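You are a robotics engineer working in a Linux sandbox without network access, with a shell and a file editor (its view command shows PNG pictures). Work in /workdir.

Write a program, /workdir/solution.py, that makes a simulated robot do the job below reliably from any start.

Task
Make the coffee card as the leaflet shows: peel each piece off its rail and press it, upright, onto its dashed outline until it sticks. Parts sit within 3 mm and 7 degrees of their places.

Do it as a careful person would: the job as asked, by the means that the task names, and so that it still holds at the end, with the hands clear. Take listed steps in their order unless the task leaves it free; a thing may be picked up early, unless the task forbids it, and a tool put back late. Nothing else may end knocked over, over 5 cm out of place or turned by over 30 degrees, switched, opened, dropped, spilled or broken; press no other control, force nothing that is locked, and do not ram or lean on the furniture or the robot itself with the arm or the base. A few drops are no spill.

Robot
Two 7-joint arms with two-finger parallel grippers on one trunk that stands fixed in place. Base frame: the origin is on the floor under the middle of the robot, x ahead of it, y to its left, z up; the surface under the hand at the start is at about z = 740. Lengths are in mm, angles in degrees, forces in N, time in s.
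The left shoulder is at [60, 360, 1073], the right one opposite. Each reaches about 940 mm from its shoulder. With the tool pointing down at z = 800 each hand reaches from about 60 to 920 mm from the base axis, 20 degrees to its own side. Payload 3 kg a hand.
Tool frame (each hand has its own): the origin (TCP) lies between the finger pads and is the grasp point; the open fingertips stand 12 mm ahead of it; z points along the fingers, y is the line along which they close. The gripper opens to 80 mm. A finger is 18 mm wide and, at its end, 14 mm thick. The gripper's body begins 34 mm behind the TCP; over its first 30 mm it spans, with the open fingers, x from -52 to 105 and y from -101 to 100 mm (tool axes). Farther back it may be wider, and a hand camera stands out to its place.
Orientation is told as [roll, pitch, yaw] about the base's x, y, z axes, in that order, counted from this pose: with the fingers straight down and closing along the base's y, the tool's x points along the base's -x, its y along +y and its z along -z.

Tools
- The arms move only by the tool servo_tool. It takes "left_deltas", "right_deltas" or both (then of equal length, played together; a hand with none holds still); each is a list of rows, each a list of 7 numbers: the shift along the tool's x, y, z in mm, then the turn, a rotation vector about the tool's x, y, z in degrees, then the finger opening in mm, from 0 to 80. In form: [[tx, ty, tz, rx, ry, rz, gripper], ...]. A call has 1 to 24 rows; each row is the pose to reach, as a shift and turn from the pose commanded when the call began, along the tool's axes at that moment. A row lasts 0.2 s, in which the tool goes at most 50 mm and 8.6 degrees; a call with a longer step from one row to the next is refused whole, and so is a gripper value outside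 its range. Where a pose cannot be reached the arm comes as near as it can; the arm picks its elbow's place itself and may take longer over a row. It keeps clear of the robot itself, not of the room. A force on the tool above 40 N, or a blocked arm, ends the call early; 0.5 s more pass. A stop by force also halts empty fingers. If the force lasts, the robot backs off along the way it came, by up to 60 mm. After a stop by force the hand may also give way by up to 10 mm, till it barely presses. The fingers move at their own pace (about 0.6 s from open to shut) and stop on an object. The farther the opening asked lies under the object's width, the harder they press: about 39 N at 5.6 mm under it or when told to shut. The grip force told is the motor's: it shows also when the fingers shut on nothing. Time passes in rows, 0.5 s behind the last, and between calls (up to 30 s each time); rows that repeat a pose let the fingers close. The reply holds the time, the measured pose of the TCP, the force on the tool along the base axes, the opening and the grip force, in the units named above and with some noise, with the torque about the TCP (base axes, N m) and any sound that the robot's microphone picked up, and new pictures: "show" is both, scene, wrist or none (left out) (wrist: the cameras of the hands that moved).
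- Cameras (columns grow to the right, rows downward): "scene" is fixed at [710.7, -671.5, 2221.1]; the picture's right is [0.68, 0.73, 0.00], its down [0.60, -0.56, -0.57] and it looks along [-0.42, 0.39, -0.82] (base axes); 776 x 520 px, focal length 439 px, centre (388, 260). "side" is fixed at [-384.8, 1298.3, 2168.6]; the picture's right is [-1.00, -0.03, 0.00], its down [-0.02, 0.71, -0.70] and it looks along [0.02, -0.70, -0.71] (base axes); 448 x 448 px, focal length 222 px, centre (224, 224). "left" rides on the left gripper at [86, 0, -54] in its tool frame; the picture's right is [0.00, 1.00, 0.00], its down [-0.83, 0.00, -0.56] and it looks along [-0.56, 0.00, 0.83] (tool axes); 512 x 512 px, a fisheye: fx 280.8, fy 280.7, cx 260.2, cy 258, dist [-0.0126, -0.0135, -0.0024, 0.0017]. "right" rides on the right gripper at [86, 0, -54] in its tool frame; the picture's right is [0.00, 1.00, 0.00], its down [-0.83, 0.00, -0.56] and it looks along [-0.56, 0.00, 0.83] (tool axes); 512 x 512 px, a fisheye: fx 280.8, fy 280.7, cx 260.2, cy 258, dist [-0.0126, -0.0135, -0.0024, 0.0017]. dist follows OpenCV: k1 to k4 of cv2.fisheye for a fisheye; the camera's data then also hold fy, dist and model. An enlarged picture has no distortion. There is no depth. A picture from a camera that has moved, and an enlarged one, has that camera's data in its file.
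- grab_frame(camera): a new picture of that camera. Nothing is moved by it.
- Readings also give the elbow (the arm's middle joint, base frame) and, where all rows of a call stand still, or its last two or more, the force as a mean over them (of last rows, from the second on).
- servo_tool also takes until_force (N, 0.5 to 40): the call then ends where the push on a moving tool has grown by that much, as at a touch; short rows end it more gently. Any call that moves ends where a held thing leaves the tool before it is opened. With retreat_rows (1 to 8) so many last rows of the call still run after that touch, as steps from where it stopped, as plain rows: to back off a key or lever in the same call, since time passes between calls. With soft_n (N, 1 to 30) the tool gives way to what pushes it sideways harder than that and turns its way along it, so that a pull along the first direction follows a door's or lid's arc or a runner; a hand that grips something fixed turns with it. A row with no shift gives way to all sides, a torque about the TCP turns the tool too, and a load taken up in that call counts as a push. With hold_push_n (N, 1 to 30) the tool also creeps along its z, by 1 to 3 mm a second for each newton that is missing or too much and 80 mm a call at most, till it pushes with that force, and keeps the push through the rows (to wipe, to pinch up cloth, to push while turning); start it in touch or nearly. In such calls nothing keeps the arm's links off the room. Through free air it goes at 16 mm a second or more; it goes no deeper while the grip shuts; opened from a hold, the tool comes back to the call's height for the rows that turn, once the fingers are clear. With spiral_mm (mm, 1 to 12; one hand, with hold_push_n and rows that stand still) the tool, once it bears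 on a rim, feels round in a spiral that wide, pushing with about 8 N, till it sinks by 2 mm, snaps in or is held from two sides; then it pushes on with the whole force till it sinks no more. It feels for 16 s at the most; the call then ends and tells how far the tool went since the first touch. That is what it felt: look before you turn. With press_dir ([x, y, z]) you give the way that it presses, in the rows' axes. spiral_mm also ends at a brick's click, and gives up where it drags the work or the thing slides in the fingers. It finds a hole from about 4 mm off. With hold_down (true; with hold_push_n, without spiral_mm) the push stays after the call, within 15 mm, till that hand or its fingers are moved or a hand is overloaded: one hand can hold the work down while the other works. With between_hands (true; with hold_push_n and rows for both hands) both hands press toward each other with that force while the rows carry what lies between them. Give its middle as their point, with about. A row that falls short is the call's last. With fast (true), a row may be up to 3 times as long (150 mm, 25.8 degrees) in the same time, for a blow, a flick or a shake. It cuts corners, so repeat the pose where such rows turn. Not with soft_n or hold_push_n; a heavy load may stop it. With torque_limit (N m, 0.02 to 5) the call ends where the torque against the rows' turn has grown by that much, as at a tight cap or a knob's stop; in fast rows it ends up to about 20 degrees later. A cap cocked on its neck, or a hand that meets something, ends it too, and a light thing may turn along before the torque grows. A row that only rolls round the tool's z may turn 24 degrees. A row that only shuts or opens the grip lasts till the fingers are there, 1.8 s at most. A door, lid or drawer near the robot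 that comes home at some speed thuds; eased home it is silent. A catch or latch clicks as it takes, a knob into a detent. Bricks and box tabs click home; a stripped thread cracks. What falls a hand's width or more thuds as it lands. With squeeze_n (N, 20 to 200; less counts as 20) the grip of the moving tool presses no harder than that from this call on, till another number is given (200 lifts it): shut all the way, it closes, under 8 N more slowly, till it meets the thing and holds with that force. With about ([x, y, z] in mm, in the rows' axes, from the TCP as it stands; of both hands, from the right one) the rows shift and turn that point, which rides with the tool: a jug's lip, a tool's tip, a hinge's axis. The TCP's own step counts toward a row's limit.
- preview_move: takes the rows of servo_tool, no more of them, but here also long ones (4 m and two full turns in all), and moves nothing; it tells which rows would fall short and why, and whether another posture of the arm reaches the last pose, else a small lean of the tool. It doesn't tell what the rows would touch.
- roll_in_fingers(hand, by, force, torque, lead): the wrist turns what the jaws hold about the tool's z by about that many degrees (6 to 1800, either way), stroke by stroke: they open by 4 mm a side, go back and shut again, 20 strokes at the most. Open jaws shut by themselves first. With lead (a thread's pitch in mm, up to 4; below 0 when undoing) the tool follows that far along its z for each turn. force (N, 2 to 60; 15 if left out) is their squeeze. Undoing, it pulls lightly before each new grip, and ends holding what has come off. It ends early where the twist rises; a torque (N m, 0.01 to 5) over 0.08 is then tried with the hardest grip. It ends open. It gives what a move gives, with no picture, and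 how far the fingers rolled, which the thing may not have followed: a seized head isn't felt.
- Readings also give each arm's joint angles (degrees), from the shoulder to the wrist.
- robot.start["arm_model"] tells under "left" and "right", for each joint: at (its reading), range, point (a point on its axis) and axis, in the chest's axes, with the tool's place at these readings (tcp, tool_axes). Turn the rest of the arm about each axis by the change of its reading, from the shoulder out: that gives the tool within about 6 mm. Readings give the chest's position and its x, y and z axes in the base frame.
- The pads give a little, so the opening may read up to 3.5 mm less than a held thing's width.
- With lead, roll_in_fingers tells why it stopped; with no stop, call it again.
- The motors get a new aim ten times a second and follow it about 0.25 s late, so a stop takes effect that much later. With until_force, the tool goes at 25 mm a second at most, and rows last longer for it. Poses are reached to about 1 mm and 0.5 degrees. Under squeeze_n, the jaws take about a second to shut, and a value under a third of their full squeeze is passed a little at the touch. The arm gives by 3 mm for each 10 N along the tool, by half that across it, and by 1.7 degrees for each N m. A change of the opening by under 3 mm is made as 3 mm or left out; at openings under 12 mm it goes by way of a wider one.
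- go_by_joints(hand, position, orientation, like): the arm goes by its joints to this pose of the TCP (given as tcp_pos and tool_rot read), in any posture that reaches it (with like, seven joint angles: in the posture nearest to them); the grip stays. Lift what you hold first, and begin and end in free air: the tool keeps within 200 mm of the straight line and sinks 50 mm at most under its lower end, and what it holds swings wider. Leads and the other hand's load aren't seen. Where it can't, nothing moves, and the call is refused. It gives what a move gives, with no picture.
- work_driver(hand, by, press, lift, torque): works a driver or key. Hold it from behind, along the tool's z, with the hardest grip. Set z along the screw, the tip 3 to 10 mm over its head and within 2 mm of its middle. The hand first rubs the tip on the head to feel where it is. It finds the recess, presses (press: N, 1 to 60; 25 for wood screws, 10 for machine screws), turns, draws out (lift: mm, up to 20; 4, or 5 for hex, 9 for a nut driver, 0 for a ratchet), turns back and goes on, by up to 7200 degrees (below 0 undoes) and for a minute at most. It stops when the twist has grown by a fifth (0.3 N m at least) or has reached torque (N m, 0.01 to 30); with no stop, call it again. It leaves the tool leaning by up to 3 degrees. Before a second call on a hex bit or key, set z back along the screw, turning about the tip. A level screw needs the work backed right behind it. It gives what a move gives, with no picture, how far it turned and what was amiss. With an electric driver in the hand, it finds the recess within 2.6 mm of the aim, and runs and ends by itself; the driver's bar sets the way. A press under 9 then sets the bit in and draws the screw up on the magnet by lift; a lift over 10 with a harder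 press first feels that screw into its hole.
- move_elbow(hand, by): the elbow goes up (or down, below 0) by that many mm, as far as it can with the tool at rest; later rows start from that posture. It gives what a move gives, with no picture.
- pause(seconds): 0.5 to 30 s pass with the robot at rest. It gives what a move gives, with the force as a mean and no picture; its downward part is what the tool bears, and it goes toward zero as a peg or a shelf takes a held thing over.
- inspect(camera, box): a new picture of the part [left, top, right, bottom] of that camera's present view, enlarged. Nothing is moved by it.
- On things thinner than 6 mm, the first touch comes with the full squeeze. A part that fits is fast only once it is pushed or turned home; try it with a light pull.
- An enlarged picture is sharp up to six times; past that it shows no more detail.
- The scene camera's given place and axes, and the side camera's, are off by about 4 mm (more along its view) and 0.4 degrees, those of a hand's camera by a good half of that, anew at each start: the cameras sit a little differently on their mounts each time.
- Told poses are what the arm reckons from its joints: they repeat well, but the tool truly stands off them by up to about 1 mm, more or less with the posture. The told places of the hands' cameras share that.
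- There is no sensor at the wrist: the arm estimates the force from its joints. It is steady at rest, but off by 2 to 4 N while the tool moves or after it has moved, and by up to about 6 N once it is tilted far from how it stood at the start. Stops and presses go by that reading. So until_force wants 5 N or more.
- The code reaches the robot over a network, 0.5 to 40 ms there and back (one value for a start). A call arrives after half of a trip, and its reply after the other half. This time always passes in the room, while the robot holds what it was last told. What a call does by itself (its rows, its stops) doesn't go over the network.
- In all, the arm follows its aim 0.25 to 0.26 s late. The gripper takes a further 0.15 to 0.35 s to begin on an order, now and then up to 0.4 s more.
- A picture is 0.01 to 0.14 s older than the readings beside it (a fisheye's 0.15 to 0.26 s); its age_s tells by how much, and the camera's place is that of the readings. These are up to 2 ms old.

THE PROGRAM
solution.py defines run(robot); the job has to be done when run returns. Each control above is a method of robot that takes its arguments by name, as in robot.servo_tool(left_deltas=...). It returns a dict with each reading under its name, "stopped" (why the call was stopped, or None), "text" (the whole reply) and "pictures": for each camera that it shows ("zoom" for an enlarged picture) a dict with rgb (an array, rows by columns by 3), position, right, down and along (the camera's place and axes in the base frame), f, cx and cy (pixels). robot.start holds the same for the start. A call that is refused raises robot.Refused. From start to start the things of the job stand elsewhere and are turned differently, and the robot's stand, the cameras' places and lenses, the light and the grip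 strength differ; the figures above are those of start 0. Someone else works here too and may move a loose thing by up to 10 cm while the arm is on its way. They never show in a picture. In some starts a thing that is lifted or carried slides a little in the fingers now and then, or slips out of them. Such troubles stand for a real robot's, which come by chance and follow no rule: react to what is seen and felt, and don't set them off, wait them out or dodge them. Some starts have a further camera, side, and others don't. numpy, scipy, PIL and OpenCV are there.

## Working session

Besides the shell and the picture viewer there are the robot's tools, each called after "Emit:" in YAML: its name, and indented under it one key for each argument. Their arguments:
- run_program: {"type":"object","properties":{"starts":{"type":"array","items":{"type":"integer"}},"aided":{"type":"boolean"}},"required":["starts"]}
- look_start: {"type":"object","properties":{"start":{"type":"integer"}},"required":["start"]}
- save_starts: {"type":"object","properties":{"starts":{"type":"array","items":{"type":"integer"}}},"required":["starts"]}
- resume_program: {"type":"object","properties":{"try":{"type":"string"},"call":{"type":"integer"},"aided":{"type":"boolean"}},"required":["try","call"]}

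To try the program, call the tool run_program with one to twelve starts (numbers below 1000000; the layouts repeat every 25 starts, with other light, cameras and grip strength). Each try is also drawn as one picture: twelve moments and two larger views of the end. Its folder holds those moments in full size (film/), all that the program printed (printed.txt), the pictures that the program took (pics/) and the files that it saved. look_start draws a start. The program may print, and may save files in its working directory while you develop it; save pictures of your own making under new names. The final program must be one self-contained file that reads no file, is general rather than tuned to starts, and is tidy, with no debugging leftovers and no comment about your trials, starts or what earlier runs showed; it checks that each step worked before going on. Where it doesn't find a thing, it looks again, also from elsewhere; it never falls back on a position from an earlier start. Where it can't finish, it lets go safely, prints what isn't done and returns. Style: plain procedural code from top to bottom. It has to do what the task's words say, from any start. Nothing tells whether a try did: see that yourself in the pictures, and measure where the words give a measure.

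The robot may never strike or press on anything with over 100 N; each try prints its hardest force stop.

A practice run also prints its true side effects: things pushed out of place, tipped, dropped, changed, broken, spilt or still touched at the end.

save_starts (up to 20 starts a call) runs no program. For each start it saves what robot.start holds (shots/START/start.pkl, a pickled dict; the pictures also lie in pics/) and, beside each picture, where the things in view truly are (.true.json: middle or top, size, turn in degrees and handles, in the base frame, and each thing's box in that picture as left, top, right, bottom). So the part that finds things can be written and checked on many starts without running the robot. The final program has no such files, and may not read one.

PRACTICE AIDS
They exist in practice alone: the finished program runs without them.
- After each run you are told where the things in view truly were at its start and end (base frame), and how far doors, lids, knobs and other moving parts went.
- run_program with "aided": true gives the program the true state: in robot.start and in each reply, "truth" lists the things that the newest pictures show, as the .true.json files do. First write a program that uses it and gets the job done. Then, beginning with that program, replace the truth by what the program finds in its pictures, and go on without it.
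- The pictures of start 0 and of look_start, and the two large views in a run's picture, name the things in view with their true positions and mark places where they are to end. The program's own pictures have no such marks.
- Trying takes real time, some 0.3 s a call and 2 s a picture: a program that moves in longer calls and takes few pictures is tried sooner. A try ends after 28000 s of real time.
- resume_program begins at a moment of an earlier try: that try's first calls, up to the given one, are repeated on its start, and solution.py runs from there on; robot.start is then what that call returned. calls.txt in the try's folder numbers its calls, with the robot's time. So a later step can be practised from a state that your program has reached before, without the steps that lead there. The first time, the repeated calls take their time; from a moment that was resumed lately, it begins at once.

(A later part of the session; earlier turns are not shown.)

```bash
cd /workdir; mkdir -p my; python3 -c "
import pickle,json,cv2,numpy as np
ims=[]
for s in [0,1,8,11,19,24]:
    d=pickle.load(open(f'shots/{s}/start.pkl','rb'))
    P=d['pictures']
    ims.append(np.vstack([P['right']['rgb'][100:480],P['left']['rgb'][100:480]]))
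im=np.vstack([np.hstack(ims[:3]),np.hstack(ims[3:])])
cv2.imwrite('my/a.png',im[:,:,::-1])
for s in range(25):
    T={}
    for c in ['scene','left','right','side']:
        for t in json.load(open(f'shots/{s}/pics/000_{c}.true.json'))['things']:
            T[(t['name'],tuple(t['centre']))]=t
    b=[t for t in T.values() if 'board' in t['name']][0]['centre']
    print(s,b,[(k[0].split()[0]+k[0].split()[1][:2],k[1][0]-b[0],k[1][1]-b[1],T[k]['yaw']) for k in sorted(T) if 'board' not in k[0]])
"
```

```text
0 [680.0, 60.0, 749.0] [('largebr', 0.0, 0.0, -90.0), ('ovalco', 90.0, 270.0, -90.0), ('pinkgr', 90.0, 180.0, -90.0), ('redcu', -85.0, -225.0, -90.0), ('steamcu', 0.0, -281.0, -90.0), ('steamcu', 0.0, -226.0, -90.0), ('steamcu', 0.0, -171.0, -90.0), ('tanri', 0.0, 225.0, -90.0), ('tealcu', -85.0, -280.0, -90.0), ('whitelo', -95.0, 225.0, -90.0), ('yellowcu', -85.0, -170.0, -90.0)]
1 [680.0, 160.0, 749.0] [('largebr', 0.0, 0.0, -90.0), ('ovalco', 90.0, 270.0, -90.0), ('pinkgr', 90.0, 180.0, -90.0), ('redcu', -85.0, -225.0, -90.0), ('smallhe', 80.0, -280.0, -90.0), ('smallhe', 80.0, -225.0, -90.0), ('steamcu', 0.0, -281.0, -90.0), ('steamcu', 0.0, -226.0, -90.0), ('steamcu', 0.0, -171.0, -90.0), ('tanri', 0.0, 225.0, -90.0), ('tealcu', -85.0, -280.0, -90.0), ('whitelo', -95.0, 225.0, -90.0), ('yellowcu', -85.0, -170.0, -90.0)]
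2 [680.0, 60.0, 749.0] [('largebr', 0.0, 0.0, -90.0), ('ovalco', 90.0, 270.0, -90.0), ('pinkgr', 90.0, 180.0, -90.0), ('redcu', -85.0, -225.0, -90.0), ('steamcu', 0.0, -281.0, -90.0), ('steamcu', 0.0, -226.0, -90.0), ('steamcu', 0.0, -171.0, -90.0), ('tanri', 0.0, 225.0, -90.0), ('tealcu', -85.0, -280.0, -90.0), ('whitelo', -95.0, 225.0, -90.0), ('yellowcu', -85.0, -170.0, -90.0)]
3 [730.0, 10.0, 749.0] [('largebr', 0.0, 0.0, -90.0), ('ovalco', 90.0, 270.0, -90.0), ('pinkgr', 90.0, 180.0, -90.0), ('redcu', -85.0, -225.0, -90.0), ('steamcu', 0.0, -280.0, -90.0), ('steamcu', 0.0, -225.0, -90.0), ('steamcu', 0.0, -170.0, -90.0), ('tanri', 0.0, 225.0, -90.0), ('tealcu', -85.0, -280.0, -90.0), ('whitelo', -95.0, 225.0, -90.0), ('yellowcu', -85.0, -170.0, -90.0)]
4 [730.0, 60.0, 749.0] [('largebr', 0.0, 0.0, -90.0), ('ovalco', 90.0, 270.0, -90.0), ('pinkgr', 90.0, 180.0, -90.0), ('redcu', -85.0, -225.0, -90.0), ('smallhe', 80.0, -280.0, -90.0), ('steamcu', 0.0, -281.0, -90.0), ('steamcu', 0.0, -226.0, -90.0), ('steamcu', 0.0, -171.0, -90.0), ('tanri', 0.0, 225.0, -90.0), ('tealcu', -85.0, -280.0, -90.0), ('whitelo', -95.0, 225.0, -90.0), ('yellowcu', -85.0, -170.0, -90.0)]
5 [680.0, 60.0, 749.0] [('largebr', 0.0, 0.0, -90.0), ('ovalco', 90.0, 270.0, -90.0), ('pinkgr', 90.0, 180.0, -90.0), ('redcu', -85.0, -225.0, -90.0), ('steamcu', 0.0, -281.0, -90.0), ('steamcu', 0.0, -226.0, -90.0), ('steamcu', 0.0, -171.0, -90.0), ('tanri', 0.0, 225.0, -90.0), ('tealcu', -85.0, -280.0, -90.0), ('whitelo', -95.0, 225.0, -90.0), ('yellowcu', -85.0, -170.0, -90.0)]
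6 [680.0, 60.0, 749.0] [('largebr', 0.0, 0.0, -90.0), ('ovalco', 90.0, 270.0, -90.0), ('pinkgr', 90.0, 180.0, -90.0), ('redcu', -85.0, -225.0, -90.0), ('steamcu', 0.0, -281.0, -90.0), ('steamcu', 0.0, -226.0, -90.0), ('steamcu', 0.0, -171.0, -90.0), ('tanri', 0.0, 225.0, -90.0), ('tealcu', -85.0, -280.0, -90.0), ('whitelo', -95.0, 225.0, -90.0), ('yellowcu', -85.0, -170.0, -90.0)]
7 [730.0, 160.0, 749.0] [('largebr', 0.0, 0.0, -90.0), ('ovalco', 90.0, 270.0, -90.0), ('pinkgr', 90.0, 180.0, -90.0), ('redcu', -85.0, -225.0, -90.0), ('steamcu', 0.0, -280.0, -90.0), ('steamcu', 0.0, -225.0, -90.0), ('steamcu', 0.0, -170.0, -90.0), ('tanri', 0.0, 225.0, -90.0), ('tealcu', -85.0, -280.0, -90.0), ('whitelo', -95.0, 225.0, -90.0), ('yellowcu', -85.0, -170.0, -90.0)]
8 [680.0, 60.0, 749.0] [('coffeeca', 277.0, 12.0, -89.0), ('largebr', 0.0, 0.0, -90.0), ('ovalco', 90.0, 270.0, -90.0), ('pinkgr', 90.0, 180.0, -90.0), ('redcu', -85.0, -225.0, -90.0), ('smallhe', 80.0, -280.0, -90.0), ('smallhe', 80.0, -225.0, -90.0), ('smallhe', 80.0, -170.0, -90.0), ('steamcu', 0.0, -281.0, -90.0), ('steamcu', 0.0, -226.0, -90.0), ('steamcu', 0.0, -171.0, -90.0), ('tanri', 0.0, 225.0, -90.0), ('tealcu', -85.0, -280.0, -90.0), ('whitelo', -95.0, 225.0, -90.0), ('yellowcu', -85.0, -170.0, -90.0)]
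9 [680.0, 110.0, 749.0] [('largebr', 0.0, 0.0, -90.0), ('ovalco', 90.0, 270.0, -90.0), ('pinkgr', 90.0, 180.0, -90.0), ('redcu', -85.0, -225.0, -90.0), ('smallhe', 80.0, -280.0, -90.0), ('smallhe', 80.0, -225.0, -90.0), ('smallhe', 80.0, -170.0, -90.0), ('steamcu', 0.0, -281.0, -90.0), ('steamcu', 0.0, -226.0, -90.0), ('steamcu', 0.0, -171.0, -90.0), ('tanri', 0.0, 225.0, -90.0), ('tealcu', -85.0, -280.0, -90.0), ('whitelo', -95.0, 225.0, -90.0), ('yellowcu', -85.0, -170.0, -90.0)]
10 [680.0, 110.0, 749.0] [('largebr', 0.0, 0.0, -90.0), ('ovalco', 90.0, 270.0, -90.0), ('pinkgr', 90.0, 180.0, -90.0), ('redcu', -85.0, -225.0, -90.0), ('smallhe', 80.0, -280.0, -90.0), ('smallhe', 80.0, -225.0, -90.0), ('smallhe', 80.0, -170.0, -90.0), ('steamcu', 0.0, -281.0, -90.0), ('steamcu', 0.0, -226.0, -90.0), ('steamcu', 0.0, -171.0, -90.0), ('tanri', 0.0, 225.0, -90.0), ('tealcu', -85.0, -280.0, -90.0), ('whitelo', -95.0, 225.0, -90.0), ('yellowcu', -85.0, -170.0, -90.0)]
11 [680.0, 10.0, 749.0] [('coffeeca', 273.0, 26.0, -88.0), ('largebr', 0.0, 0.0, -90.0), ('ovalco', 90.0, 270.0, -90.0), ('pinkgr', 90.0, 180.0, -90.0), ('redcu', -85.0, -225.0, -90.0), ('smallhe', 80.0, -280.0, -90.0), ('smallhe', 80.0, -225.0, -90.0), ('smallhe', 80.0, -170.0, -90.0), ('steamcu', 0.0, -281.0, -90.0), ('steamcu', 0.0, -226.0, -90.0), ('steamcu', 0.0, -171.0, -90.0), ('tanri', 0.0, 225.0, -90.0), ('tealcu', -85.0, -280.0, -90.0), ('whitelo', -95.0, 225.0, -90.0), ('yellowcu', -85.0, -170.0, -90.0)]
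12 [730.0, 60.0, 749.0] [('largebr', 0.0, 0.0, -90.0), ('ovalco', 90.0, 270.0, -90.0), ('pinkgr', 90.0, 180.0, -90.0), ('redcu', -85.0, -225.0, -90.0), ('steamcu', 0.0, -281.0, -90.0), ('steamcu', 0.0, -226.0, -90.0), ('steamcu', 0.0, -171.0, -90.0), ('tanri', 0.0, 225.0, -90.0), ('tealcu', -85.0, -280.0, -90.0), ('whitelo', -95.0, 225.0, -90.0), ('yellowcu', -85.0, -170.0, -90.0)]
13 [680.0, 60.0, 749.0] [('largebr', 0.0, 0.0, -90.0), ('ovalco', 90.0, 270.0, -90.0), ('pinkgr', 90.0, 180.0, -90.0), ('redcu', -85.0, -225.0, -90.0), ('steamcu', 0.0, -281.0, -90.0), ('steamcu', 0.0, -226.0, -90.0), ('steamcu', 0.0, -171.0, -90.0), ('tanri', 0.0, 225.0, -90.0), ('tealcu', -85.0, -280.0, -90.0), ('whitelo', -95.0, 225.0, -90.0), ('yellowcu', -85.0, -170.0, -90.0)]
14 [730.0, 60.0, 749.0] [('largebr', 0.0, 0.0, -90.0), ('ovalco', 90.0, 270.0, -90.0), ('pinkgr', 90.0, 180.0, -90.0), ('redcu', -85.0, -225.0, -90.0), ('smallhe', 80.0, -280.0, -90.0), ('smallhe', 80.0, -225.0, -90.0), ('smallhe', 80.0, -170.0, -90.0), ('steamcu', 0.0, -280.0, -90.0), ('steamcu', 0.0, -225.0, -90.0), ('steamcu', 0.0, -170.0, -90.0), ('tanri', 0.0, 225.0, -90.0), ('tealcu', -85.0, -280.0, -90.0), ('whitelo', -95.0, 225.0, -90.0), ('yellowcu', -85.0, -170.0, -90.0)]
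15 [730.0, 60.0, 749.0] [('largebr', 0.0, 0.0, -90.0), ('ovalco', 90.0, 270.0, -90.0), ('pinkgr', 90.0, 180.0, -90.0), ('redcu', -85.0, -225.0, -90.0), ('steamcu', 0.0, -281.0, -90.0), ('steamcu', 0.0, -226.0, -90.0), ('steamcu', 0.0, -171.0, -90.0), ('tanri', 0.0, 225.0, -90.0), ('tealcu', -85.0, -280.0, -90.0), ('whitelo', -95.0, 225.0, -90.0), ('yellowcu', -85.0, -170.0, -90.0)]
16 [680.0, 110.0, 749.0] [('largebr', 0.0, 0.0, -90.0), ('ovalco', 90.0, 270.0, -90.0), ('pinkgr', 90.0, 180.0, -90.0), ('redcu', -85.0, -225.0, -90.0), ('smallhe', 80.0, -280.0, -90.0), ('smallhe', 80.0, -225.0, -90.0), ('smallhe', 80.0, -170.0, -90.0), ('steamcu', 0.0, -281.0, -90.0), ('steamcu', 0.0, -226.0, -90.0), ('steamcu', 0.0, -171.0, -90.0), ('tanri', 0.0, 225.0, -90.0), ('tealcu', -85.0, -280.0, -90.0), ('whitelo', -95.0, 225.0, -90.0), ('yellowcu', -85.0, -170.0, -90.0)]
17 [680.0, 110.0, 749.0] [('largebr', 0.0, 0.0, -90.0), ('ovalco', 90.0, 270.0, -90.0), ('pinkgr', 90.0, 180.0, -90.0), ('redcu', -85.0, -225.0, -90.0), ('steamcu', 0.0, -281.0, -90.0), ('steamcu', 0.0, -226.0, -90.0), ('steamcu', 0.0, -171.0, -90.0), ('tanri', 0.0, 225.0, -90.0), ('tealcu', -85.0, -280.0, -90.0), ('whitelo', -95.0, 225.0, -90.0), ('yellowcu', -85.0, -170.0, -90.0)]
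18 [680.0, 110.0, 749.0] [('largebr', 0.0, 0.0, -90.0), ('ovalco', 90.0, 270.0, -90.0), ('pinkgr', 90.0, 180.0, -90.0), ('redcu', -85.0, -225.0, -90.0), ('steamcu', 0.0, -281.0, -90.0), ('steamcu', 0.0, -226.0, -90.0), ('steamcu', 0.0, -171.0, -90.0), ('tanri', 0.0, 225.0, -90.0), ('tealcu', -85.0, -280.0, -90.0), ('whitelo', -95.0, 225.0, -90.0), ('yellowcu', -85.0, -170.0, -90.0)]
19 [680.0, 10.0, 749.0] [('coffeeca', 275.0, 11.0, -89.0), ('largebr', 0.0, 0.0, -90.0), ('ovalco', 90.0, 270.0, -90.0), ('pinkgr', 90.0, 180.0, -90.0), ('redcu', -85.0, -225.0, -90.0), ('smallhe', 80.0, -280.0, -90.0), ('smallhe', 80.0, -225.0, -90.0), ('smallhe', 80.0, -170.0, -90.0), ('steamcu', 0.0, -281.0, -90.0), ('steamcu', 0.0, -226.0, -90.0), ('steamcu', 0.0, -171.0, -90.0), ('tanri', 0.0, 225.0, -90.0), ('tealcu', -85.0, -280.0, -90.0), ('whitelo', -95.0, 225.0, -90.0), ('yellowcu', -85.0, -170.0, -90.0)]
20 [680.0, 60.0, 749.0] [('largebr', 0.0, 0.0, -90.0), ('ovalco', 90.0, 270.0, -90.0), ('pinkgr', 90.0, 180.0, -90.0), ('redcu', -85.0, -225.0, -90.0), ('smallhe', 80.0, -280.0, -90.0), ('smallhe', 80.0, -225.0, -90.0), ('smallhe', 80.0, -170.0, -90.0), ('steamcu', 0.0, -281.0, -90.0), ('steamcu', 0.0, -226.0, -90.0), ('steamcu', 0.0, -171.0, -90.0), ('tanri', 0.0, 225.0, -90.0), ('tealcu', -85.0, -280.0, -90.0), ('whitelo', -95.0, 225.0, -90.0), ('yellowcu', -85.0, -170.0, -90.0)]
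21 [680.0, 60.0, 749.0] [('largebr', 0.0, 0.0, -90.0), ('ovalco', 90.0, 270.0, -90.0), ('pinkgr', 90.0, 180.0, -90.0), ('redcu', -85.0, -225.0, -90.0), ('smallhe', 80.0, -280.0, -90.0), ('steamcu', 0.0, -281.0, -90.0), ('steamcu', 0.0, -226.0, -90.0), ('steamcu', 0.0, -171.0, -90.0), ('tanri', 0.0, 225.0, -90.0), ('tealcu', -85.0, -280.0, -90.0), ('whitelo', -95.0, 225.0, -90.0), ('yellowcu', -85.0, -170.0, -90.0)]
22 [680.0, 10.0, 749.0] [('largebr', 0.0, 0.0, -90.0), ('ovalco', 90.0, 270.0, -90.0), ('pinkgr', 90.0, 180.0, -90.0), ('redcu', -85.0, -225.0, -90.0), ('smallhe', 80.0, -280.0, -90.0), ('smallhe', 80.0, -225.0, -90.0), ('smallhe', 80.0, -170.0, -90.0), ('steamcu', 0.0, -281.0, -90.0), ('steamcu', 0.0, -226.0, -90.0), ('steamcu', 0.0, -171.0, -90.0), ('tanri', 0.0, 225.0, -90.0), ('tealcu', -85.0, -280.0, -90.0), ('whitelo', -95.0, 225.0, -90.0), ('yellowcu', -85.0, -170.0, -90.0)]
23 [730.0, 10.0, 749.0] [('largebr', 0.0, 0.0, -90.0), ('ovalco', 90.0, 270.0, -90.0), ('pinkgr', 90.0, 180.0, -90.0), ('redcu', -85.0, -225.0, -90.0), ('steamcu', 0.0, -281.0, -90.0), ('steamcu', 0.0, -226.0, -90.0), ('steamcu', 0.0, -171.0, -90.0), ('tanri', 0.0, 225.0, -90.0), ('tealcu', -85.0, -280.0, -90.0), ('whitelo', -95.0, 225.0, -90.0), ('yellowcu', -85.0, -170.0, -90.0)]Traceback (most recent call last):
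  File "<string>", line 16, in <module>
    print(s,b,[(k[0].split()[0]+k[0].split()[1][:2],k[1][0]-b[0],k[1][1]-b[1],T[k]['yaw']) for k in sorted(T) if 'board' not in k[0]])
                                                                              ~~~~^^^^^^^
KeyError: 'yaw'
```

View /workdir/my/a.png

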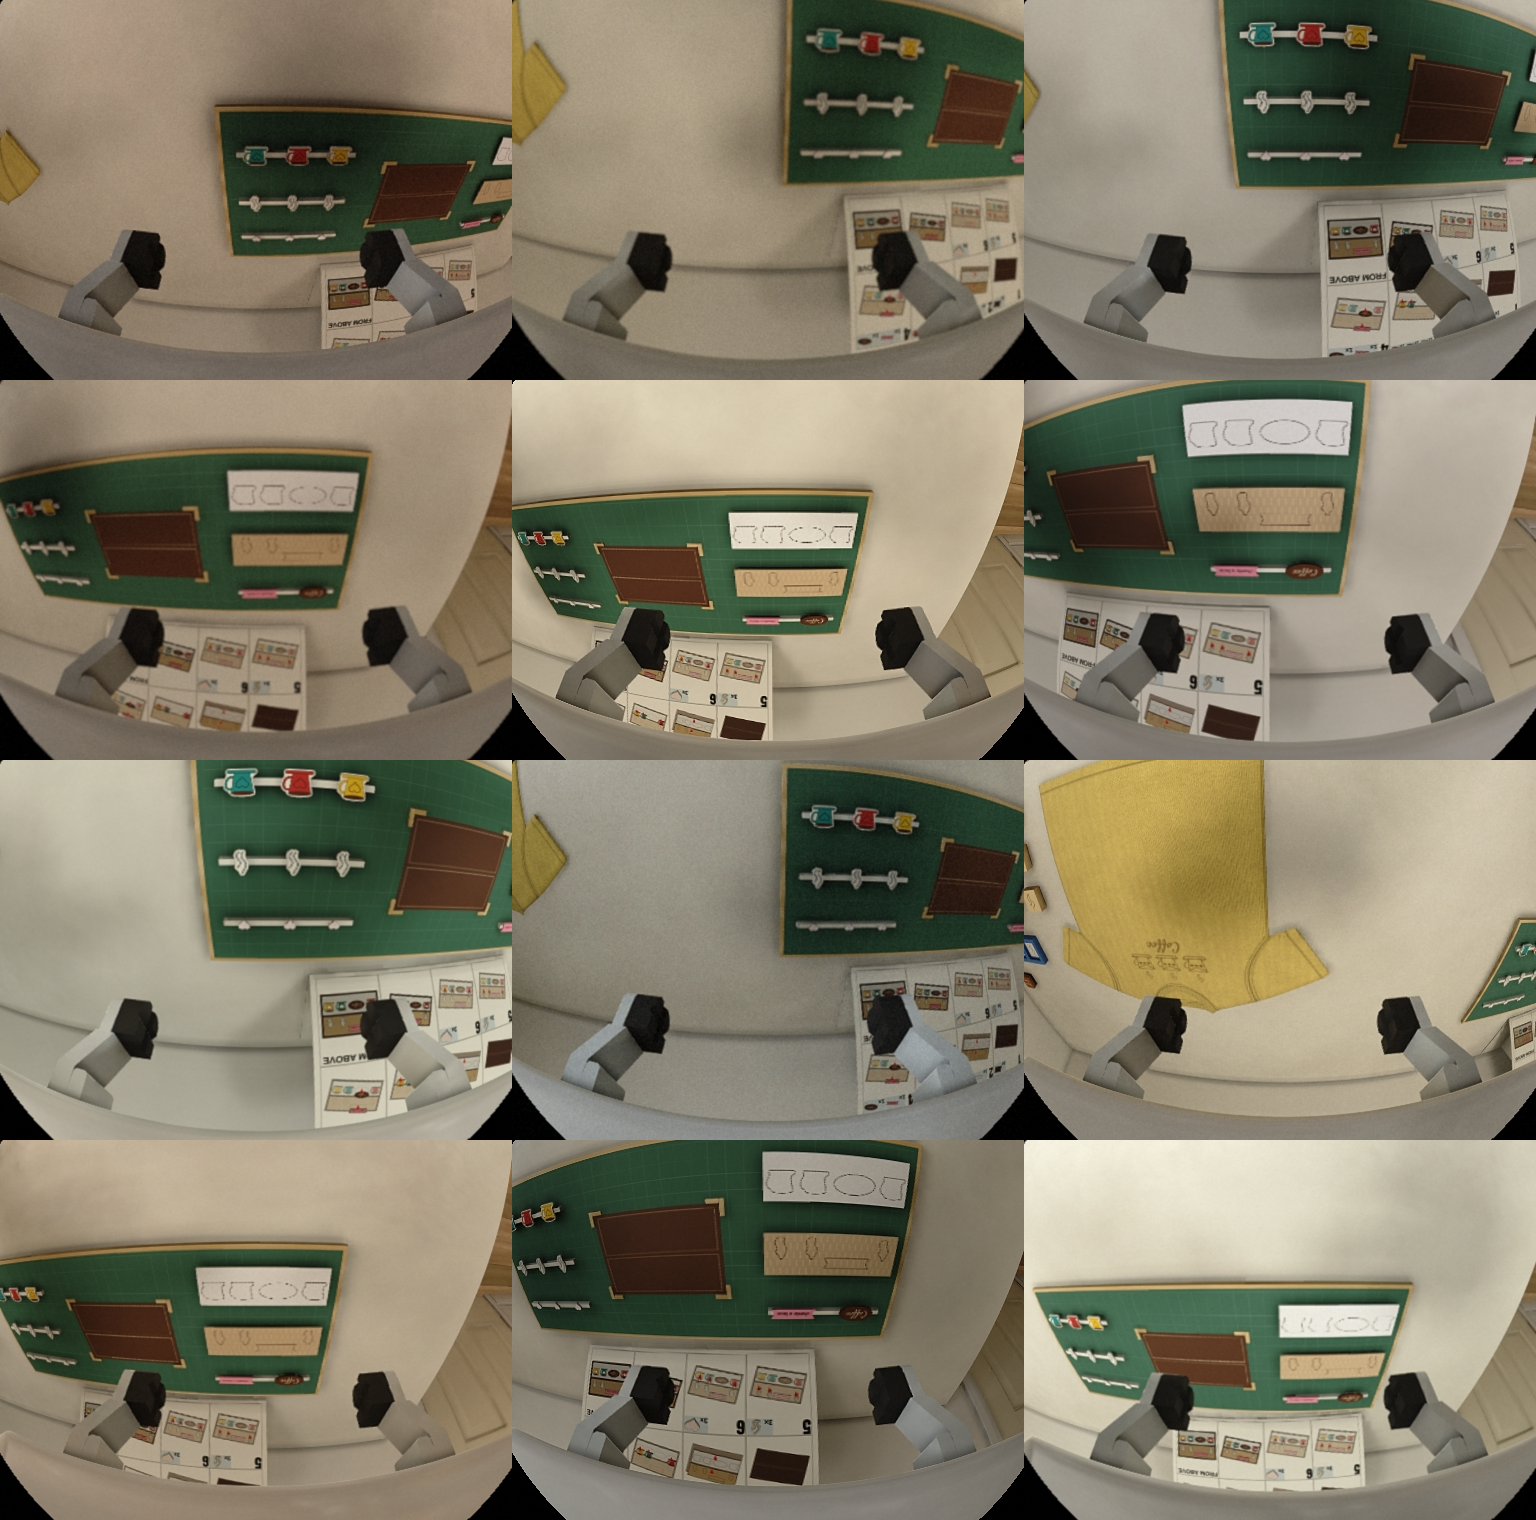

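```bash
cd /workdir; cat > lib.py <<'EOF'
import numpy as np, cv2
from scipy.spatial.transform import Rotation as Rot
R0 = np.diag([-1.0, 1.0, -1.0])
def rot_of(rpy): return Rot.from_euler('xyz', rpy, degrees=True).as_matrix() @ R0
class Arm:
    def __init__(s, robot, hand):
        s.robot=robot; s.hand=hand; s.r=robot.start
        s.p=np.array(s.r[hand+'_tcp_pos'],float); s.R=rot_of(s.r[hand+'_tool_rot']); s.g=s.r[hand+'_finger_gap']
    def sync(s):
        s.p=np.array(s.r[s.hand+'_tcp_pos'],float); s.R=rot_of(s.r[s.hand+'_tool_rot'])
    def go(s,p=None,rpy=None,g=None,step=40,hold=1,**kw):
        p=s.p if p is None else np.array(p,float); R=s.R if rpy is None else rot_of(rpy)
        if g is not None: s.g=g
        d=s.R.T@(p-s.p); w=Rot.from_matrix(s.R.T@R).as_rotvec(degrees=True)
        n=max(1,int(np.ceil(np.linalg.norm(d)/step)),int(np.ceil(np.linalg.norm(w)/8)))
        rows=[[*(d*k/n),*(w*k/n),s.g] for k in range(1,n+1)]
        rows+= [rows[-1]]*min(hold,24-n)
        s.r=s.robot.servo_tool(**{s.hand+'_deltas':[[float(v) for v in r] for r in rows]},**kw)
        s.p=p; s.R=R
        if s.r['stopped']: s.sync()
        h=s.hand
        print(h,'go',np.round(p,1),'->',s.r[h+'_tcp_pos'],s.r[h+'_tool_rot'],'F',s.r[h+'_ft_force'],'gap',s.r[h+'_finger_gap'],s.r[h+'_grip_force'],s.r['stopped'],'t',s.r['clock'])
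        return s.r
EOF
cat > body.py <<'EOF'
def run(robot):
    L=Arm(robot,'left'); Rr=Arm(robot,'right')
    Rr.go([480,-330,1010])
    r=L.go([660,72,1010],[0,-45,0],show='wrist')
    print(r['text'])
    r=robot.inspect(camera='left',box=[100,100,420,400])
    print(r['text'])
    print({k:v for k,v in r['pictures']['zoom'].items() if k!='rgb'}, r['pictures']['zoom']['rgb'].shape)
    r=L.go([660,72,900],[0,0,0],show='wrist')
    r=L.go([660,285,900],[0,0,0],show='wrist')
    r=robot.inspect(camera='left',box=[100,100,420,400])
    r=L.go([760,285,850],[0,0,0],show='wrist')
    r=robot.inspect(camera='left',box=[100,100,420,400])
    L.go([600,300,1000])
    Rr.go([620,-165,850],show='wrist')
    r=robot.inspect(camera='right',box=[100,100,420,400])
    Rr.go([760,-165,850],show='wrist')
    r=robot.inspect(camera='right',box=[100,100,420,400])
EOF
cat lib.py body.py > solution.py
```

```text
(no output)
```

Emit:
run_program:
  starts: [0]
  aided: true

```text
start 0: the program ran to its end; ended at 15 s after 13 calls; force stops 0; side effects: none; picture: runs/003_start0/film.png
truly, at the start (base frame, mm): tan ribbed panel middle [680.0, 285.0, 760.0], turned -90.0 degrees; white lower panel middle [585.0, 285.0, 760.0], turned -90.0 degrees; red cup cutout middle [595.0, -165.0, 761.0], turned -90.0 degrees; steam cutout middle [680.0, -166.0, 761.0], turned -90.0 degrees; teal cup cutout middle [595.0, -220.0, 761.0], turned -90.0 degrees; steam cutout middle [680.0, -221.0, 761.0], turned -90.0 degrees; yellow cup cutout middle [595.0, -110.0, 761.0], turned -90.0 degrees; steam cutout middle [680.0, -111.0, 761.0], turned -90.0 degrees; oval coffee label middle [770.0, 330.0, 761.0], turned -90.0 degrees; pink greeting banner middle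 [770.0, 240.0, 761.0], turned -90.0 degrees; large brown card middle [680.0, 60.0, 751.0], turned -90.0 degrees; green project board middle [680.0, 60.0, 749.0], turned -90.0 degrees
truly, at the end (base frame, mm): tan ribbed panel middle [680.0, 285.0, 760.0], turned -90.0 degrees; white lower panel middle [585.0, 285.0, 760.0], turned -90.0 degrees; red cup cutout middle [595.0, -165.0, 761.0], turned -90.0 degrees; steam cutout middle [680.0, -166.0, 761.0], turned -90.0 degrees; small heart cutout middle [760.0, -165.0, 761.0], turned -90.0 degrees; teal cup cutout middle [595.0, -220.0, 761.0], turned -90.0 degrees; steam cutout middle [680.0, -221.0, 761.0], turned -90.0 degrees; small heart cutout middle [760.0, -220.0, 761.0], turned -90.0 degrees; yellow cup cutout middle [595.0, -110.0, 761.0], turned -90.0 degrees; steam cutout middle [680.0, -111.0, 761.0], turned -90.0 degrees; small heart cutout middle [760.0, -110.0, 761.0], turned -90.0 degrees; oval coffee label middle [770.0, 330.0, 761.0], turned -90.0 degrees; pink greeting banner middle [770.0, 240.0, 761.0], turned -90.0 degrees; large brown card middle [680.0, 60.0, 751.0], turned -90.0 degrees; green project board middle [680.0, 60.0, 749.0], turned -90.0 degrees; coffee card leaflet middle [971.0, 118.0, 873.0], turned -91.0 degrees
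right go [ 480. -330. 1010.] -> [479.6, -330.4, 1010.6] [0.0, 0.1, 0.0] F [0.0, -0.5, 1.0] gap 80.0 0.0 None t 1.5
left go [ 660.   72. 1010.] -> [659.5, 71.4, 1009.9] [0.0, -45.0, -0.4] F [-0.8, -1.8, 1.7] gap 80.0 0.1 None t 3.4
clock: 3.4
left_tcp_pos: [659.5, 71.4, 1009.9]
left_tool_rot: [0.0, -45.0, -0.4]
left_ft_force: [-0.8, -1.8, 1.7]
left_torque: [0.25, -0.03, 0.13]
left_finger_gap: 80.0
left_grip_force: 0.1
left_joint angles: [18.4, 14.6, 5.7, 118.2, -76.1, 18.1, 91.5]
left_elbow: [208.1, 302.1, 1358.0]
right_tcp_pos: [479.9, -330.2, 1010.6]
right_tool_rot: [0.0, 0.0, 0.0]
right_ft_force: [-0.7, -0.2, -0.5]
right_torque: [0.22, -0.13, 0.08]
right_finger_gap: 80.0
right_grip_force: 0.0
right_joint angles: [5.0, -17.3, -0.9, 147.0, -0.3, 50.4, 4.3]
right_elbow: [44.8, -363.0, 1399.0]
left joints allow a turn about the tool's z of: [300.0, -30.0]
chest position: [0.0, 0.1, 1073.1]
chest axes: [[1.0, -0.0001, 0.0], [0.0001, 1.0, 0.0], [0.0, 0.0, 1.0]]
1.21 times; it has an f, cx and cy of its own
{'position': array([559.8,  72.4, 988. ]), 'right': array([3.7e-03, 1.0e+00, 5.0e-04]), 'down': array([ 0.1875, -0.0012,  0.9823]), 'along': array([ 0.9823, -0.0035, -0.1875]), 'f': 340.6, 'cx': 256.3, 'cy': 272.3, 'age_s': 0.173} (512, 512, 3)
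left go [660.  72. 900.] -> [659.6, 71.6, 900.1] [-0.1, 0.0, -0.3] F [-1.4, 1.1, 0.7] gap 80.0 0.0 None t 5.4
left go [660. 285. 900.] -> [660.1, 284.8, 899.8] [0.0, 0.0, 0.1] F [-0.8, 1.1, 0.0] gap 80.0 0.1 None t 7.4
left go [760. 285. 850.] -> [759.9, 284.9, 849.7] [0.1, 0.1, 0.1] F [-0.7, -0.2, 1.4] gap 80.0 0.0 None t 8.8
left go [ 600.  300. 1000.] -> [600.1, 299.3, 1000.1] [0.1, -0.1, 0.1] F [-0.4, -0.1, -0.5] gap 80.0 0.1 None t 10.8
right go [ 620. -165.  850.] -> [619.9, -165.0, 850.4] [0.0, 0.0, 0.0] F [-1.0, 0.2, -0.9] gap 80.0 0.0 None t 13.7
right go [ 760. -165.  850.] -> [759.8, -165.4, 850.6] [0.0, 0.1, 0.1] F [-0.1, 0.6, -0.8] gap 80.0 0.0 None t 15.2
```

```bash
cd /workdir; ls -R runs/003_start0; cat runs/003_start0/calls.txt
```

```text
runs/003_start0:
calls.txt
film
film.png
pics
printed.txt
solution.py

runs/003_start0/film:
00_0s.png
01_0s.png
02_5s.png
03_5s.png
04_5s.png
05_5s.png
06_11s.png
07_11s.png
08_11s.png
09_11s.png
10_15s.png
11_15s.png

runs/003_start0/pics:
000_left.json
000_left.png
000_right.json
000_right.png
000_scene.json
000_scene.png
000_side.json
000_side.png
002_left.json
002_left.png
003_zoom.json
003_zoom.png
004_left.json
004_left.png
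006_left.json
006_left.png
007_zoom.json
007_zoom.png
008_left.json
008_left.png
009_zoom.json
009_zoom.png
012_right.json
012_right.png
013_zoom.json
013_zoom.png
014_right.json
014_right.png
015_zoom.json
015_zoom.png
1 1.5 s servo_tool
2 3.4 s servo_tool
3 3.5 s inspect
4 5.4 s servo_tool
5 7.4 s servo_tool
6 7.4 s inspect
7 8.8 s servo_tool
8 8.8 s inspect
9 10.8 s servo_tool
10 13.7 s servo_tool
11 13.7 s inspect
12 15.2 s servo_tool
13 15.3 s inspect
```

View /workdir/runs/003_start0/film.png

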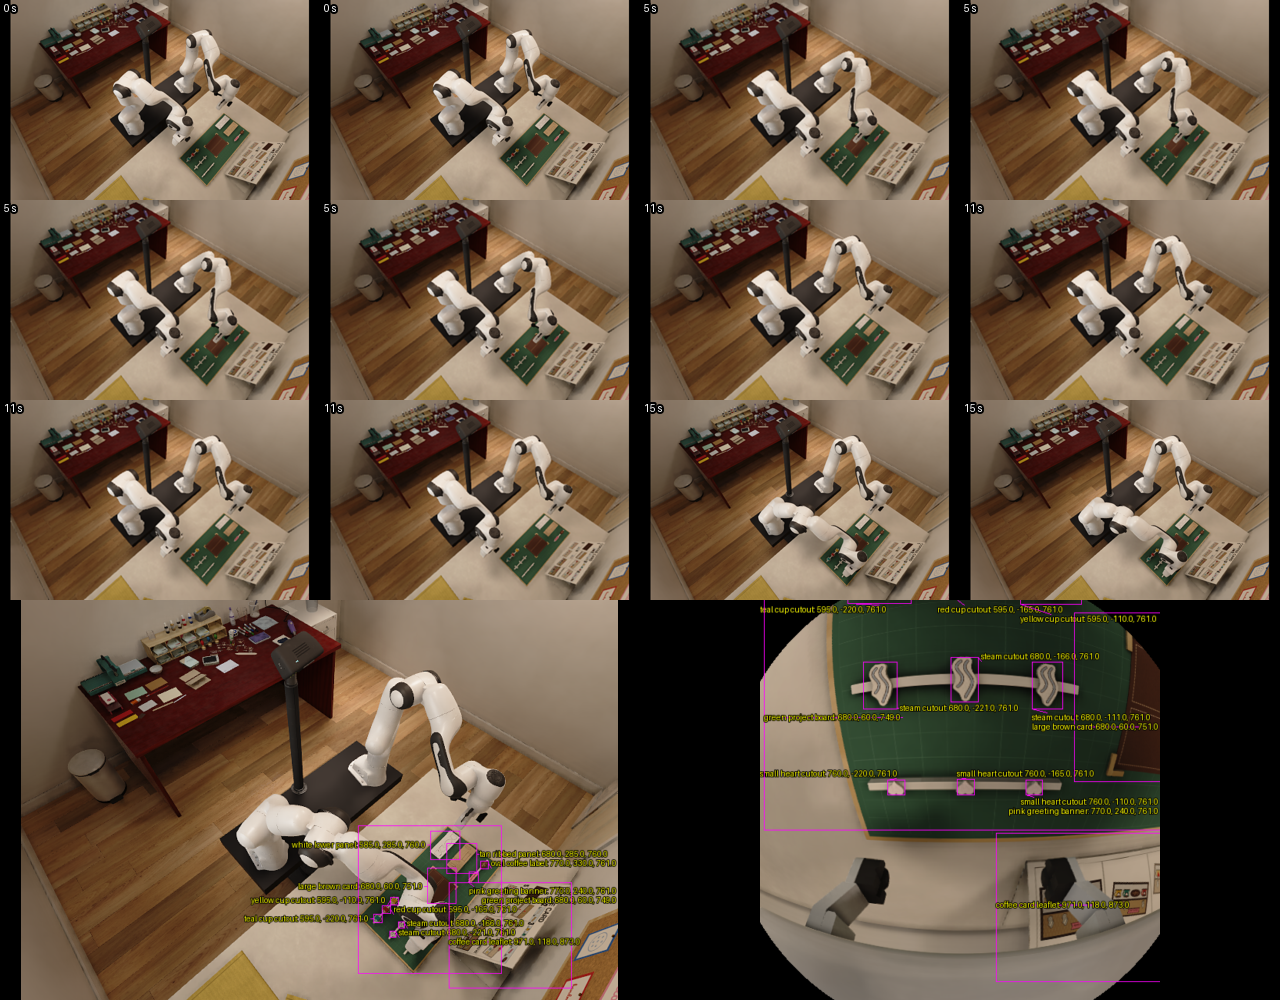

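```bash
cd /workdir; python3 -c "
import cv2,numpy as np
p='runs/003_start0/pics/'
a=[cv2.rotate(cv2.imread(p+n+'.png'),cv2.ROTATE_180) for n in ['002_left','003_zoom','004_left','006_left','007_zoom','008_left','009_zoom','013_zoom','015_zoom']]
cv2.imwrite('my/a.png',np.vstack([np.hstack(a[i:i+3]) for i in (0,3,6)]))
"
```

```text
(no output)
```

View /workdir/my/a.png

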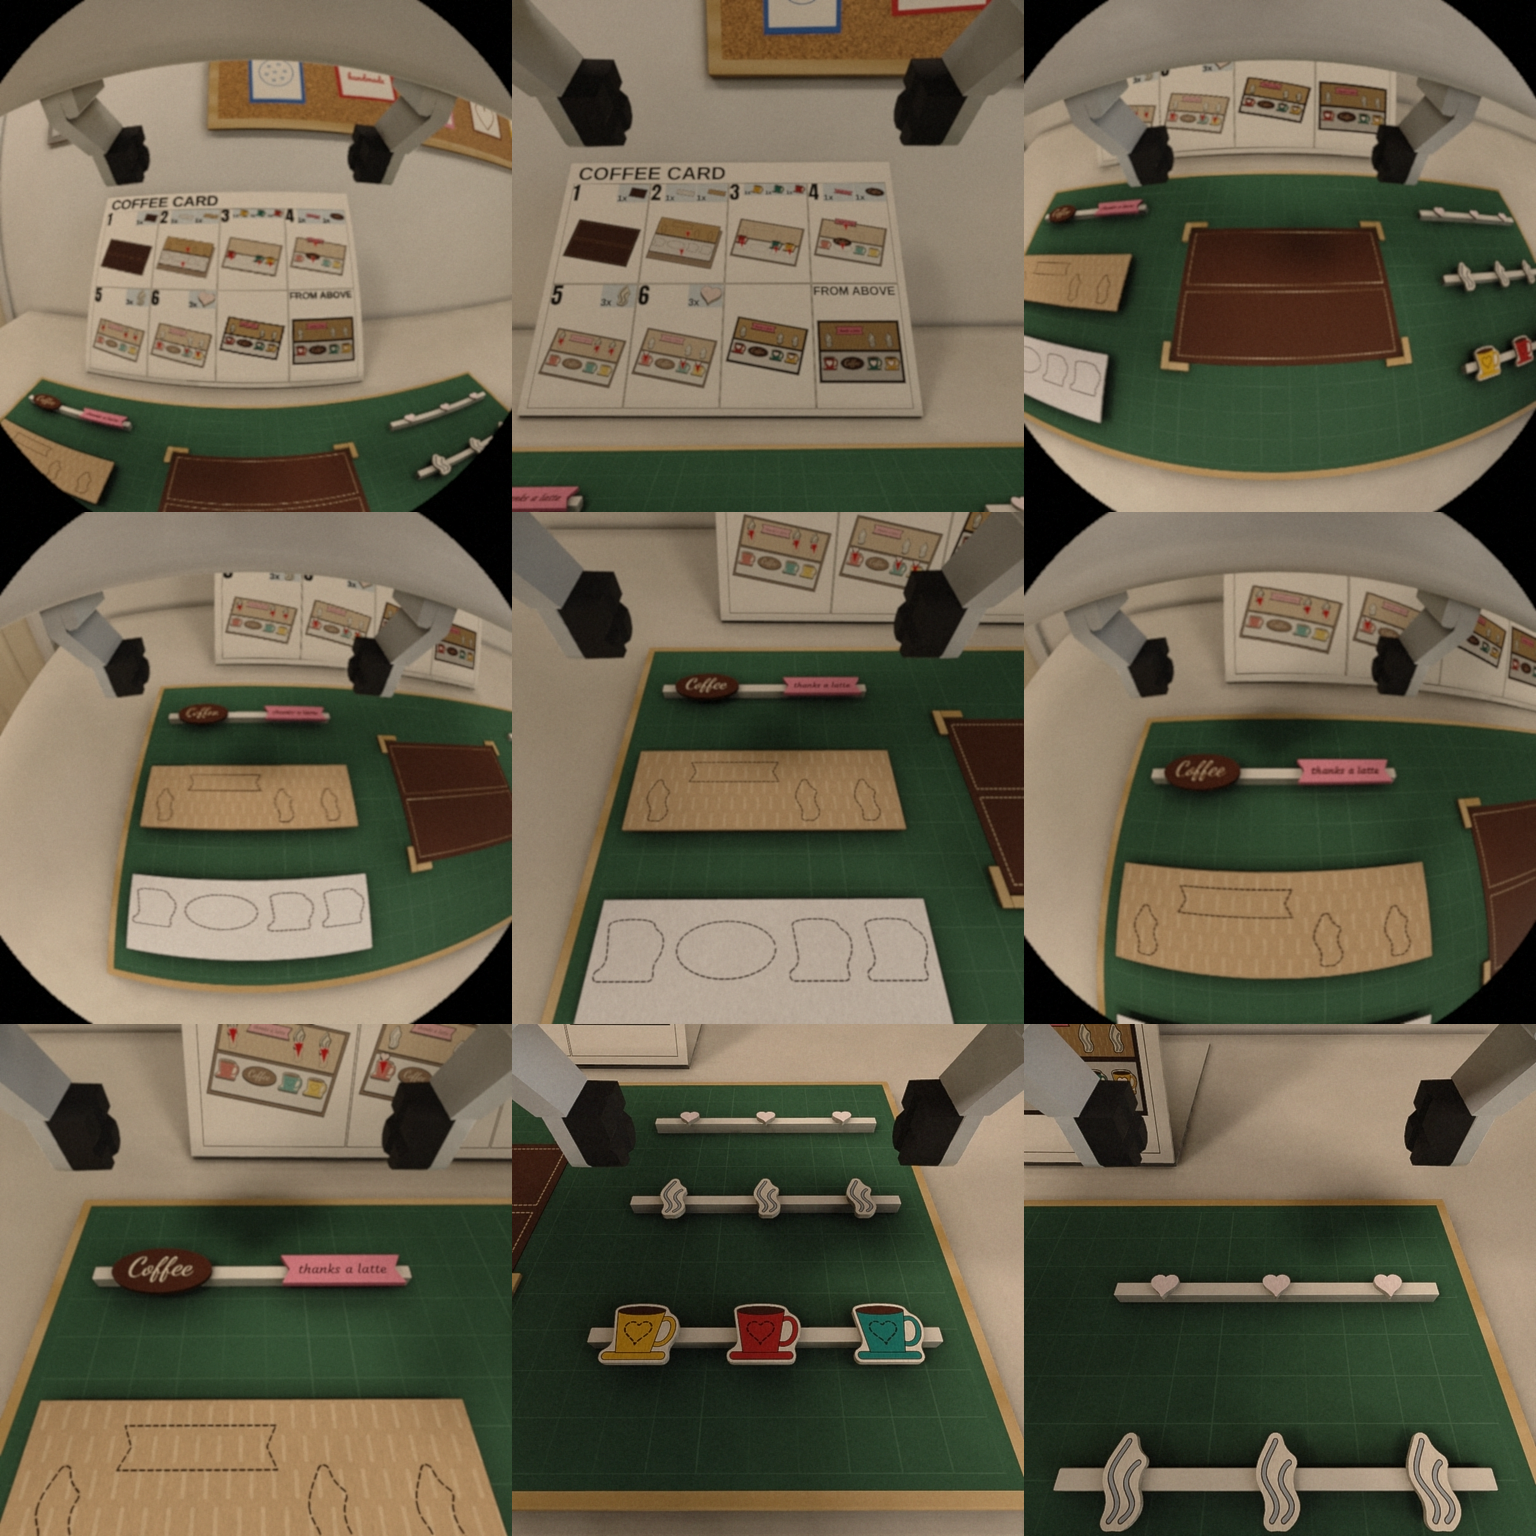

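```bash
cd /workdir; cat > body.py <<'EOF'
def run(robot):
    L=Arm(robot,'left'); Rr=Arm(robot,'right')
    Rr.go([480,-330,1010])
    r=L.go([700,110,1000],[0,-35,0],show='wrist')
    p=r['pictures']['left']
    for t in r['truth'] if isinstance(r['truth'],list) else r['truth'].items(): print(t)
    for box in ([110,130,260,280],[250,130,400,280],[110,230,260,380],[250,230,400,380]):
        robot.inspect(camera='left',box=box)
EOF
cat lib.py body.py > solution.py
```

```text
(no output)
```

Emit:
run_program:
  starts: [0]
  aided: true

```text
start 0: the program ran to its end; ended at 4 s after 6 calls; force stops 0; side effects: none; picture: runs/004_start0/film.png
truly, at the start (base frame, mm): tan ribbed panel middle [680.0, 285.0, 760.0], turned -90.0 degrees; white lower panel middle [585.0, 285.0, 760.0], turned -90.0 degrees; red cup cutout middle [595.0, -165.0, 761.0], turned -90.0 degrees; steam cutout middle [680.0, -166.0, 761.0], turned -90.0 degrees; teal cup cutout middle [595.0, -220.0, 761.0], turned -90.0 degrees; steam cutout middle [680.0, -221.0, 761.0], turned -90.0 degrees; yellow cup cutout middle [595.0, -110.0, 761.0], turned -90.0 degrees; steam cutout middle [680.0, -111.0, 761.0], turned -90.0 degrees; oval coffee label middle [770.0, 330.0, 761.0], turned -90.0 degrees; pink greeting banner middle [770.0, 240.0, 761.0], turned -90.0 degrees; large brown card middle [680.0, 60.0, 751.0], turned -90.0 degrees; green project board middle [680.0, 60.0, 749.0], turned -90.0 degrees
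truly, at the end (base frame, mm): tan ribbed panel middle [680.0, 285.0, 760.0], turned -90.0 degrees; white lower panel middle [585.0, 285.0, 760.0], turned -90.0 degrees; red cup cutout middle [595.0, -165.0, 761.0], turned -90.0 degrees; steam cutout middle [680.0, -166.0, 761.0], turned -90.0 degrees; small heart cutout middle [760.0, -165.0, 761.0], turned -90.0 degrees; teal cup cutout middle [595.0, -220.0, 761.0], turned -90.0 degrees; steam cutout middle [680.0, -221.0, 761.0], turned -90.0 degrees; small heart cutout middle [760.0, -220.0, 761.0], turned -90.0 degrees; yellow cup cutout middle [595.0, -110.0, 761.0], turned -90.0 degrees; steam cutout middle [680.0, -111.0, 761.0], turned -90.0 degrees; small heart cutout middle [760.0, -110.0, 761.0], turned -90.0 degrees; oval coffee label middle [770.0, 330.0, 761.0], turned -90.0 degrees; pink greeting banner middle [770.0, 240.0, 761.0], turned -90.0 degrees; large brown card middle [680.0, 60.0, 751.0], turned -90.0 degrees; green project board middle [680.0, 60.0, 749.0], turned -90.0 degrees; coffee card leaflet middle [971.0, 118.0, 873.0], turned -91.0 degrees
.0, 0.1, 0.0] F [0.0, -0.5, 1.0] gap 80.0 0.0 None t 1.5
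left go [ 700.  110. 1000.] -> [699.6, 109.5, 999.7] [-0.2, -34.9, 0.0] F [-0.2, -1.4, 1.5] gap 80.0 0.1 None t 3.4
{'name': 'tan ribbed panel', 'centre': [680.0, 285.0, 760.0], 'size': [168.0, 56.0, 2.0], 'yaw': -90.0, 'tilt': 0, 'foot_top_z': [759.0, 761.0]}
{'name': 'white lower panel', 'centre': [585.0, 285.0, 760.0], 'size': [168.0, 56.0, 2.0], 'yaw': -90.0, 'tilt': 0, 'foot_top_z': [759.0, 761.0]}
{'name': 'red cup cutout', 'centre': [595.0, -165.0, 761.0], 'size': [32.0, 28.0, 3.0], 'yaw': -90.0, 'tilt': 0, 'foot_top_z': [759.0, 762.0]}
{'name': 'steam cutout', 'centre': [680.0, -166.0, 761.0], 'size': [15.0, 29.0, 3.0], 'yaw': -90.0, 'tilt': 0, 'foot_top_z': [759.0, 762.0]}
{'name': 'small heart cutout', 'centre': [760.0, -165.0, 761.0], 'size': [13.0, 12.0, 3.0], 'yaw': -90.0, 'tilt': 0, 'foot_top_z': [759.0, 762.0]}
{'name': 'teal cup cutout', 'centre': [595.0, -220.0, 761.0], 'size': [32.0, 28.0, 3.0], 'yaw': -90.0, 'tilt': 0, 'foot_top_z': [759.0, 762.0]}
{'name': 'steam cutout', 'centre': [680.0, -221.0, 761.0], 'size': [15.0, 29.0, 3.0], 'yaw': -90.0, 'tilt': 0, 'foot_top_z': [759.0, 762.0]}
{'name': 'small heart cutout', 'centre': [760.0, -220.0, 761.0], 'size': [13.0, 12.0, 3.0], 'yaw': -90.0, 'tilt': 0, 'foot_top_z': [759.0, 762.0]}
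{'name': 'yellow cup cutout', 'centre': [595.0, -110.0, 761.0], 'size': [32.0, 28.0, 3.0], 'yaw': -90.0, 'tilt': 0, 'foot_top_z': [759.0, 762.0]}
{'name': 'steam cutout', 'centre': [680.0, -111.0, 761.0], 'size': [15.0, 29.0, 3.0], 'yaw': -90.0, 'tilt': 0, 'foot_top_z': [759.0, 762.0]}
{'name': 'small heart cutout', 'centre': [760.0, -110.0, 761.0], 'size': [13.0, 12.0, 3.0], 'yaw': -90.0, 'tilt': 0, 'foot_top_z': [759.0, 762.0]}
{'name': 'oval coffee label', 'centre': [770.0, 330.0, 761.0], 'size': [50.0, 26.0, 3.0], 'yaw': -90.0, 'tilt': 0, 'foot_top_z': [759.0, 762.0]}
{'name': 'pink greeting banner', 'centre': [770.0, 240.0, 761.0], 'size': [60.0, 16.0, 3.0], 'yaw': -90.0, 'tilt': 0, 'foot_top_z': [759.0, 762.0]}
{'name': 'large brown card', 'centre': [680.0, 60.0, 751.0], 'size': [178.0, 127.0, 1.0], 'yaw': -90.0, 'tilt': 0, 'foot_top_z': [751.0, 752.0]}
{'name': 'green project board', 'centre': [680.0, 60.0, 749.0], 'size': [660.0, 300.0, 19.0], 'yaw': -90.0, 'tilt': 0, 'foot_top_z': [740.0, 759.0]}
{'name': 'coffee card leaflet', 'centre': [971.0, 118.0, 873.0], 'size': [420.0, 193.0, 265.0], 'yaw': -91.0, 'tilt': 0, 'foot_top_z': [740.0, 1005.0]}
```

```bash
cd /workdir; python3 -c "
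import cv2,numpy as np,glob
p='runs/004_start0/pics/'
z=sorted(glob.glob(p+'*zoom.png'));print(z)
a=[cv2.resize(cv2.rotate(cv2.imread(n),cv2.ROTATE_180),None,fx=1.4,fy=1.4,interpolation=cv2.INTER_CUBIC) for n in z][::-1]
cv2.imwrite('my/a.png',np.vstack([np.hstack(a[i:i+2]) for i in (0,2)]))
"
```

```text
['runs/004_start0/pics/003_zoom.png', 'runs/004_start0/pics/004_zoom.png', 'runs/004_start0/pics/005_zoom.png', 'runs/004_start0/pics/006_zoom.png']
```

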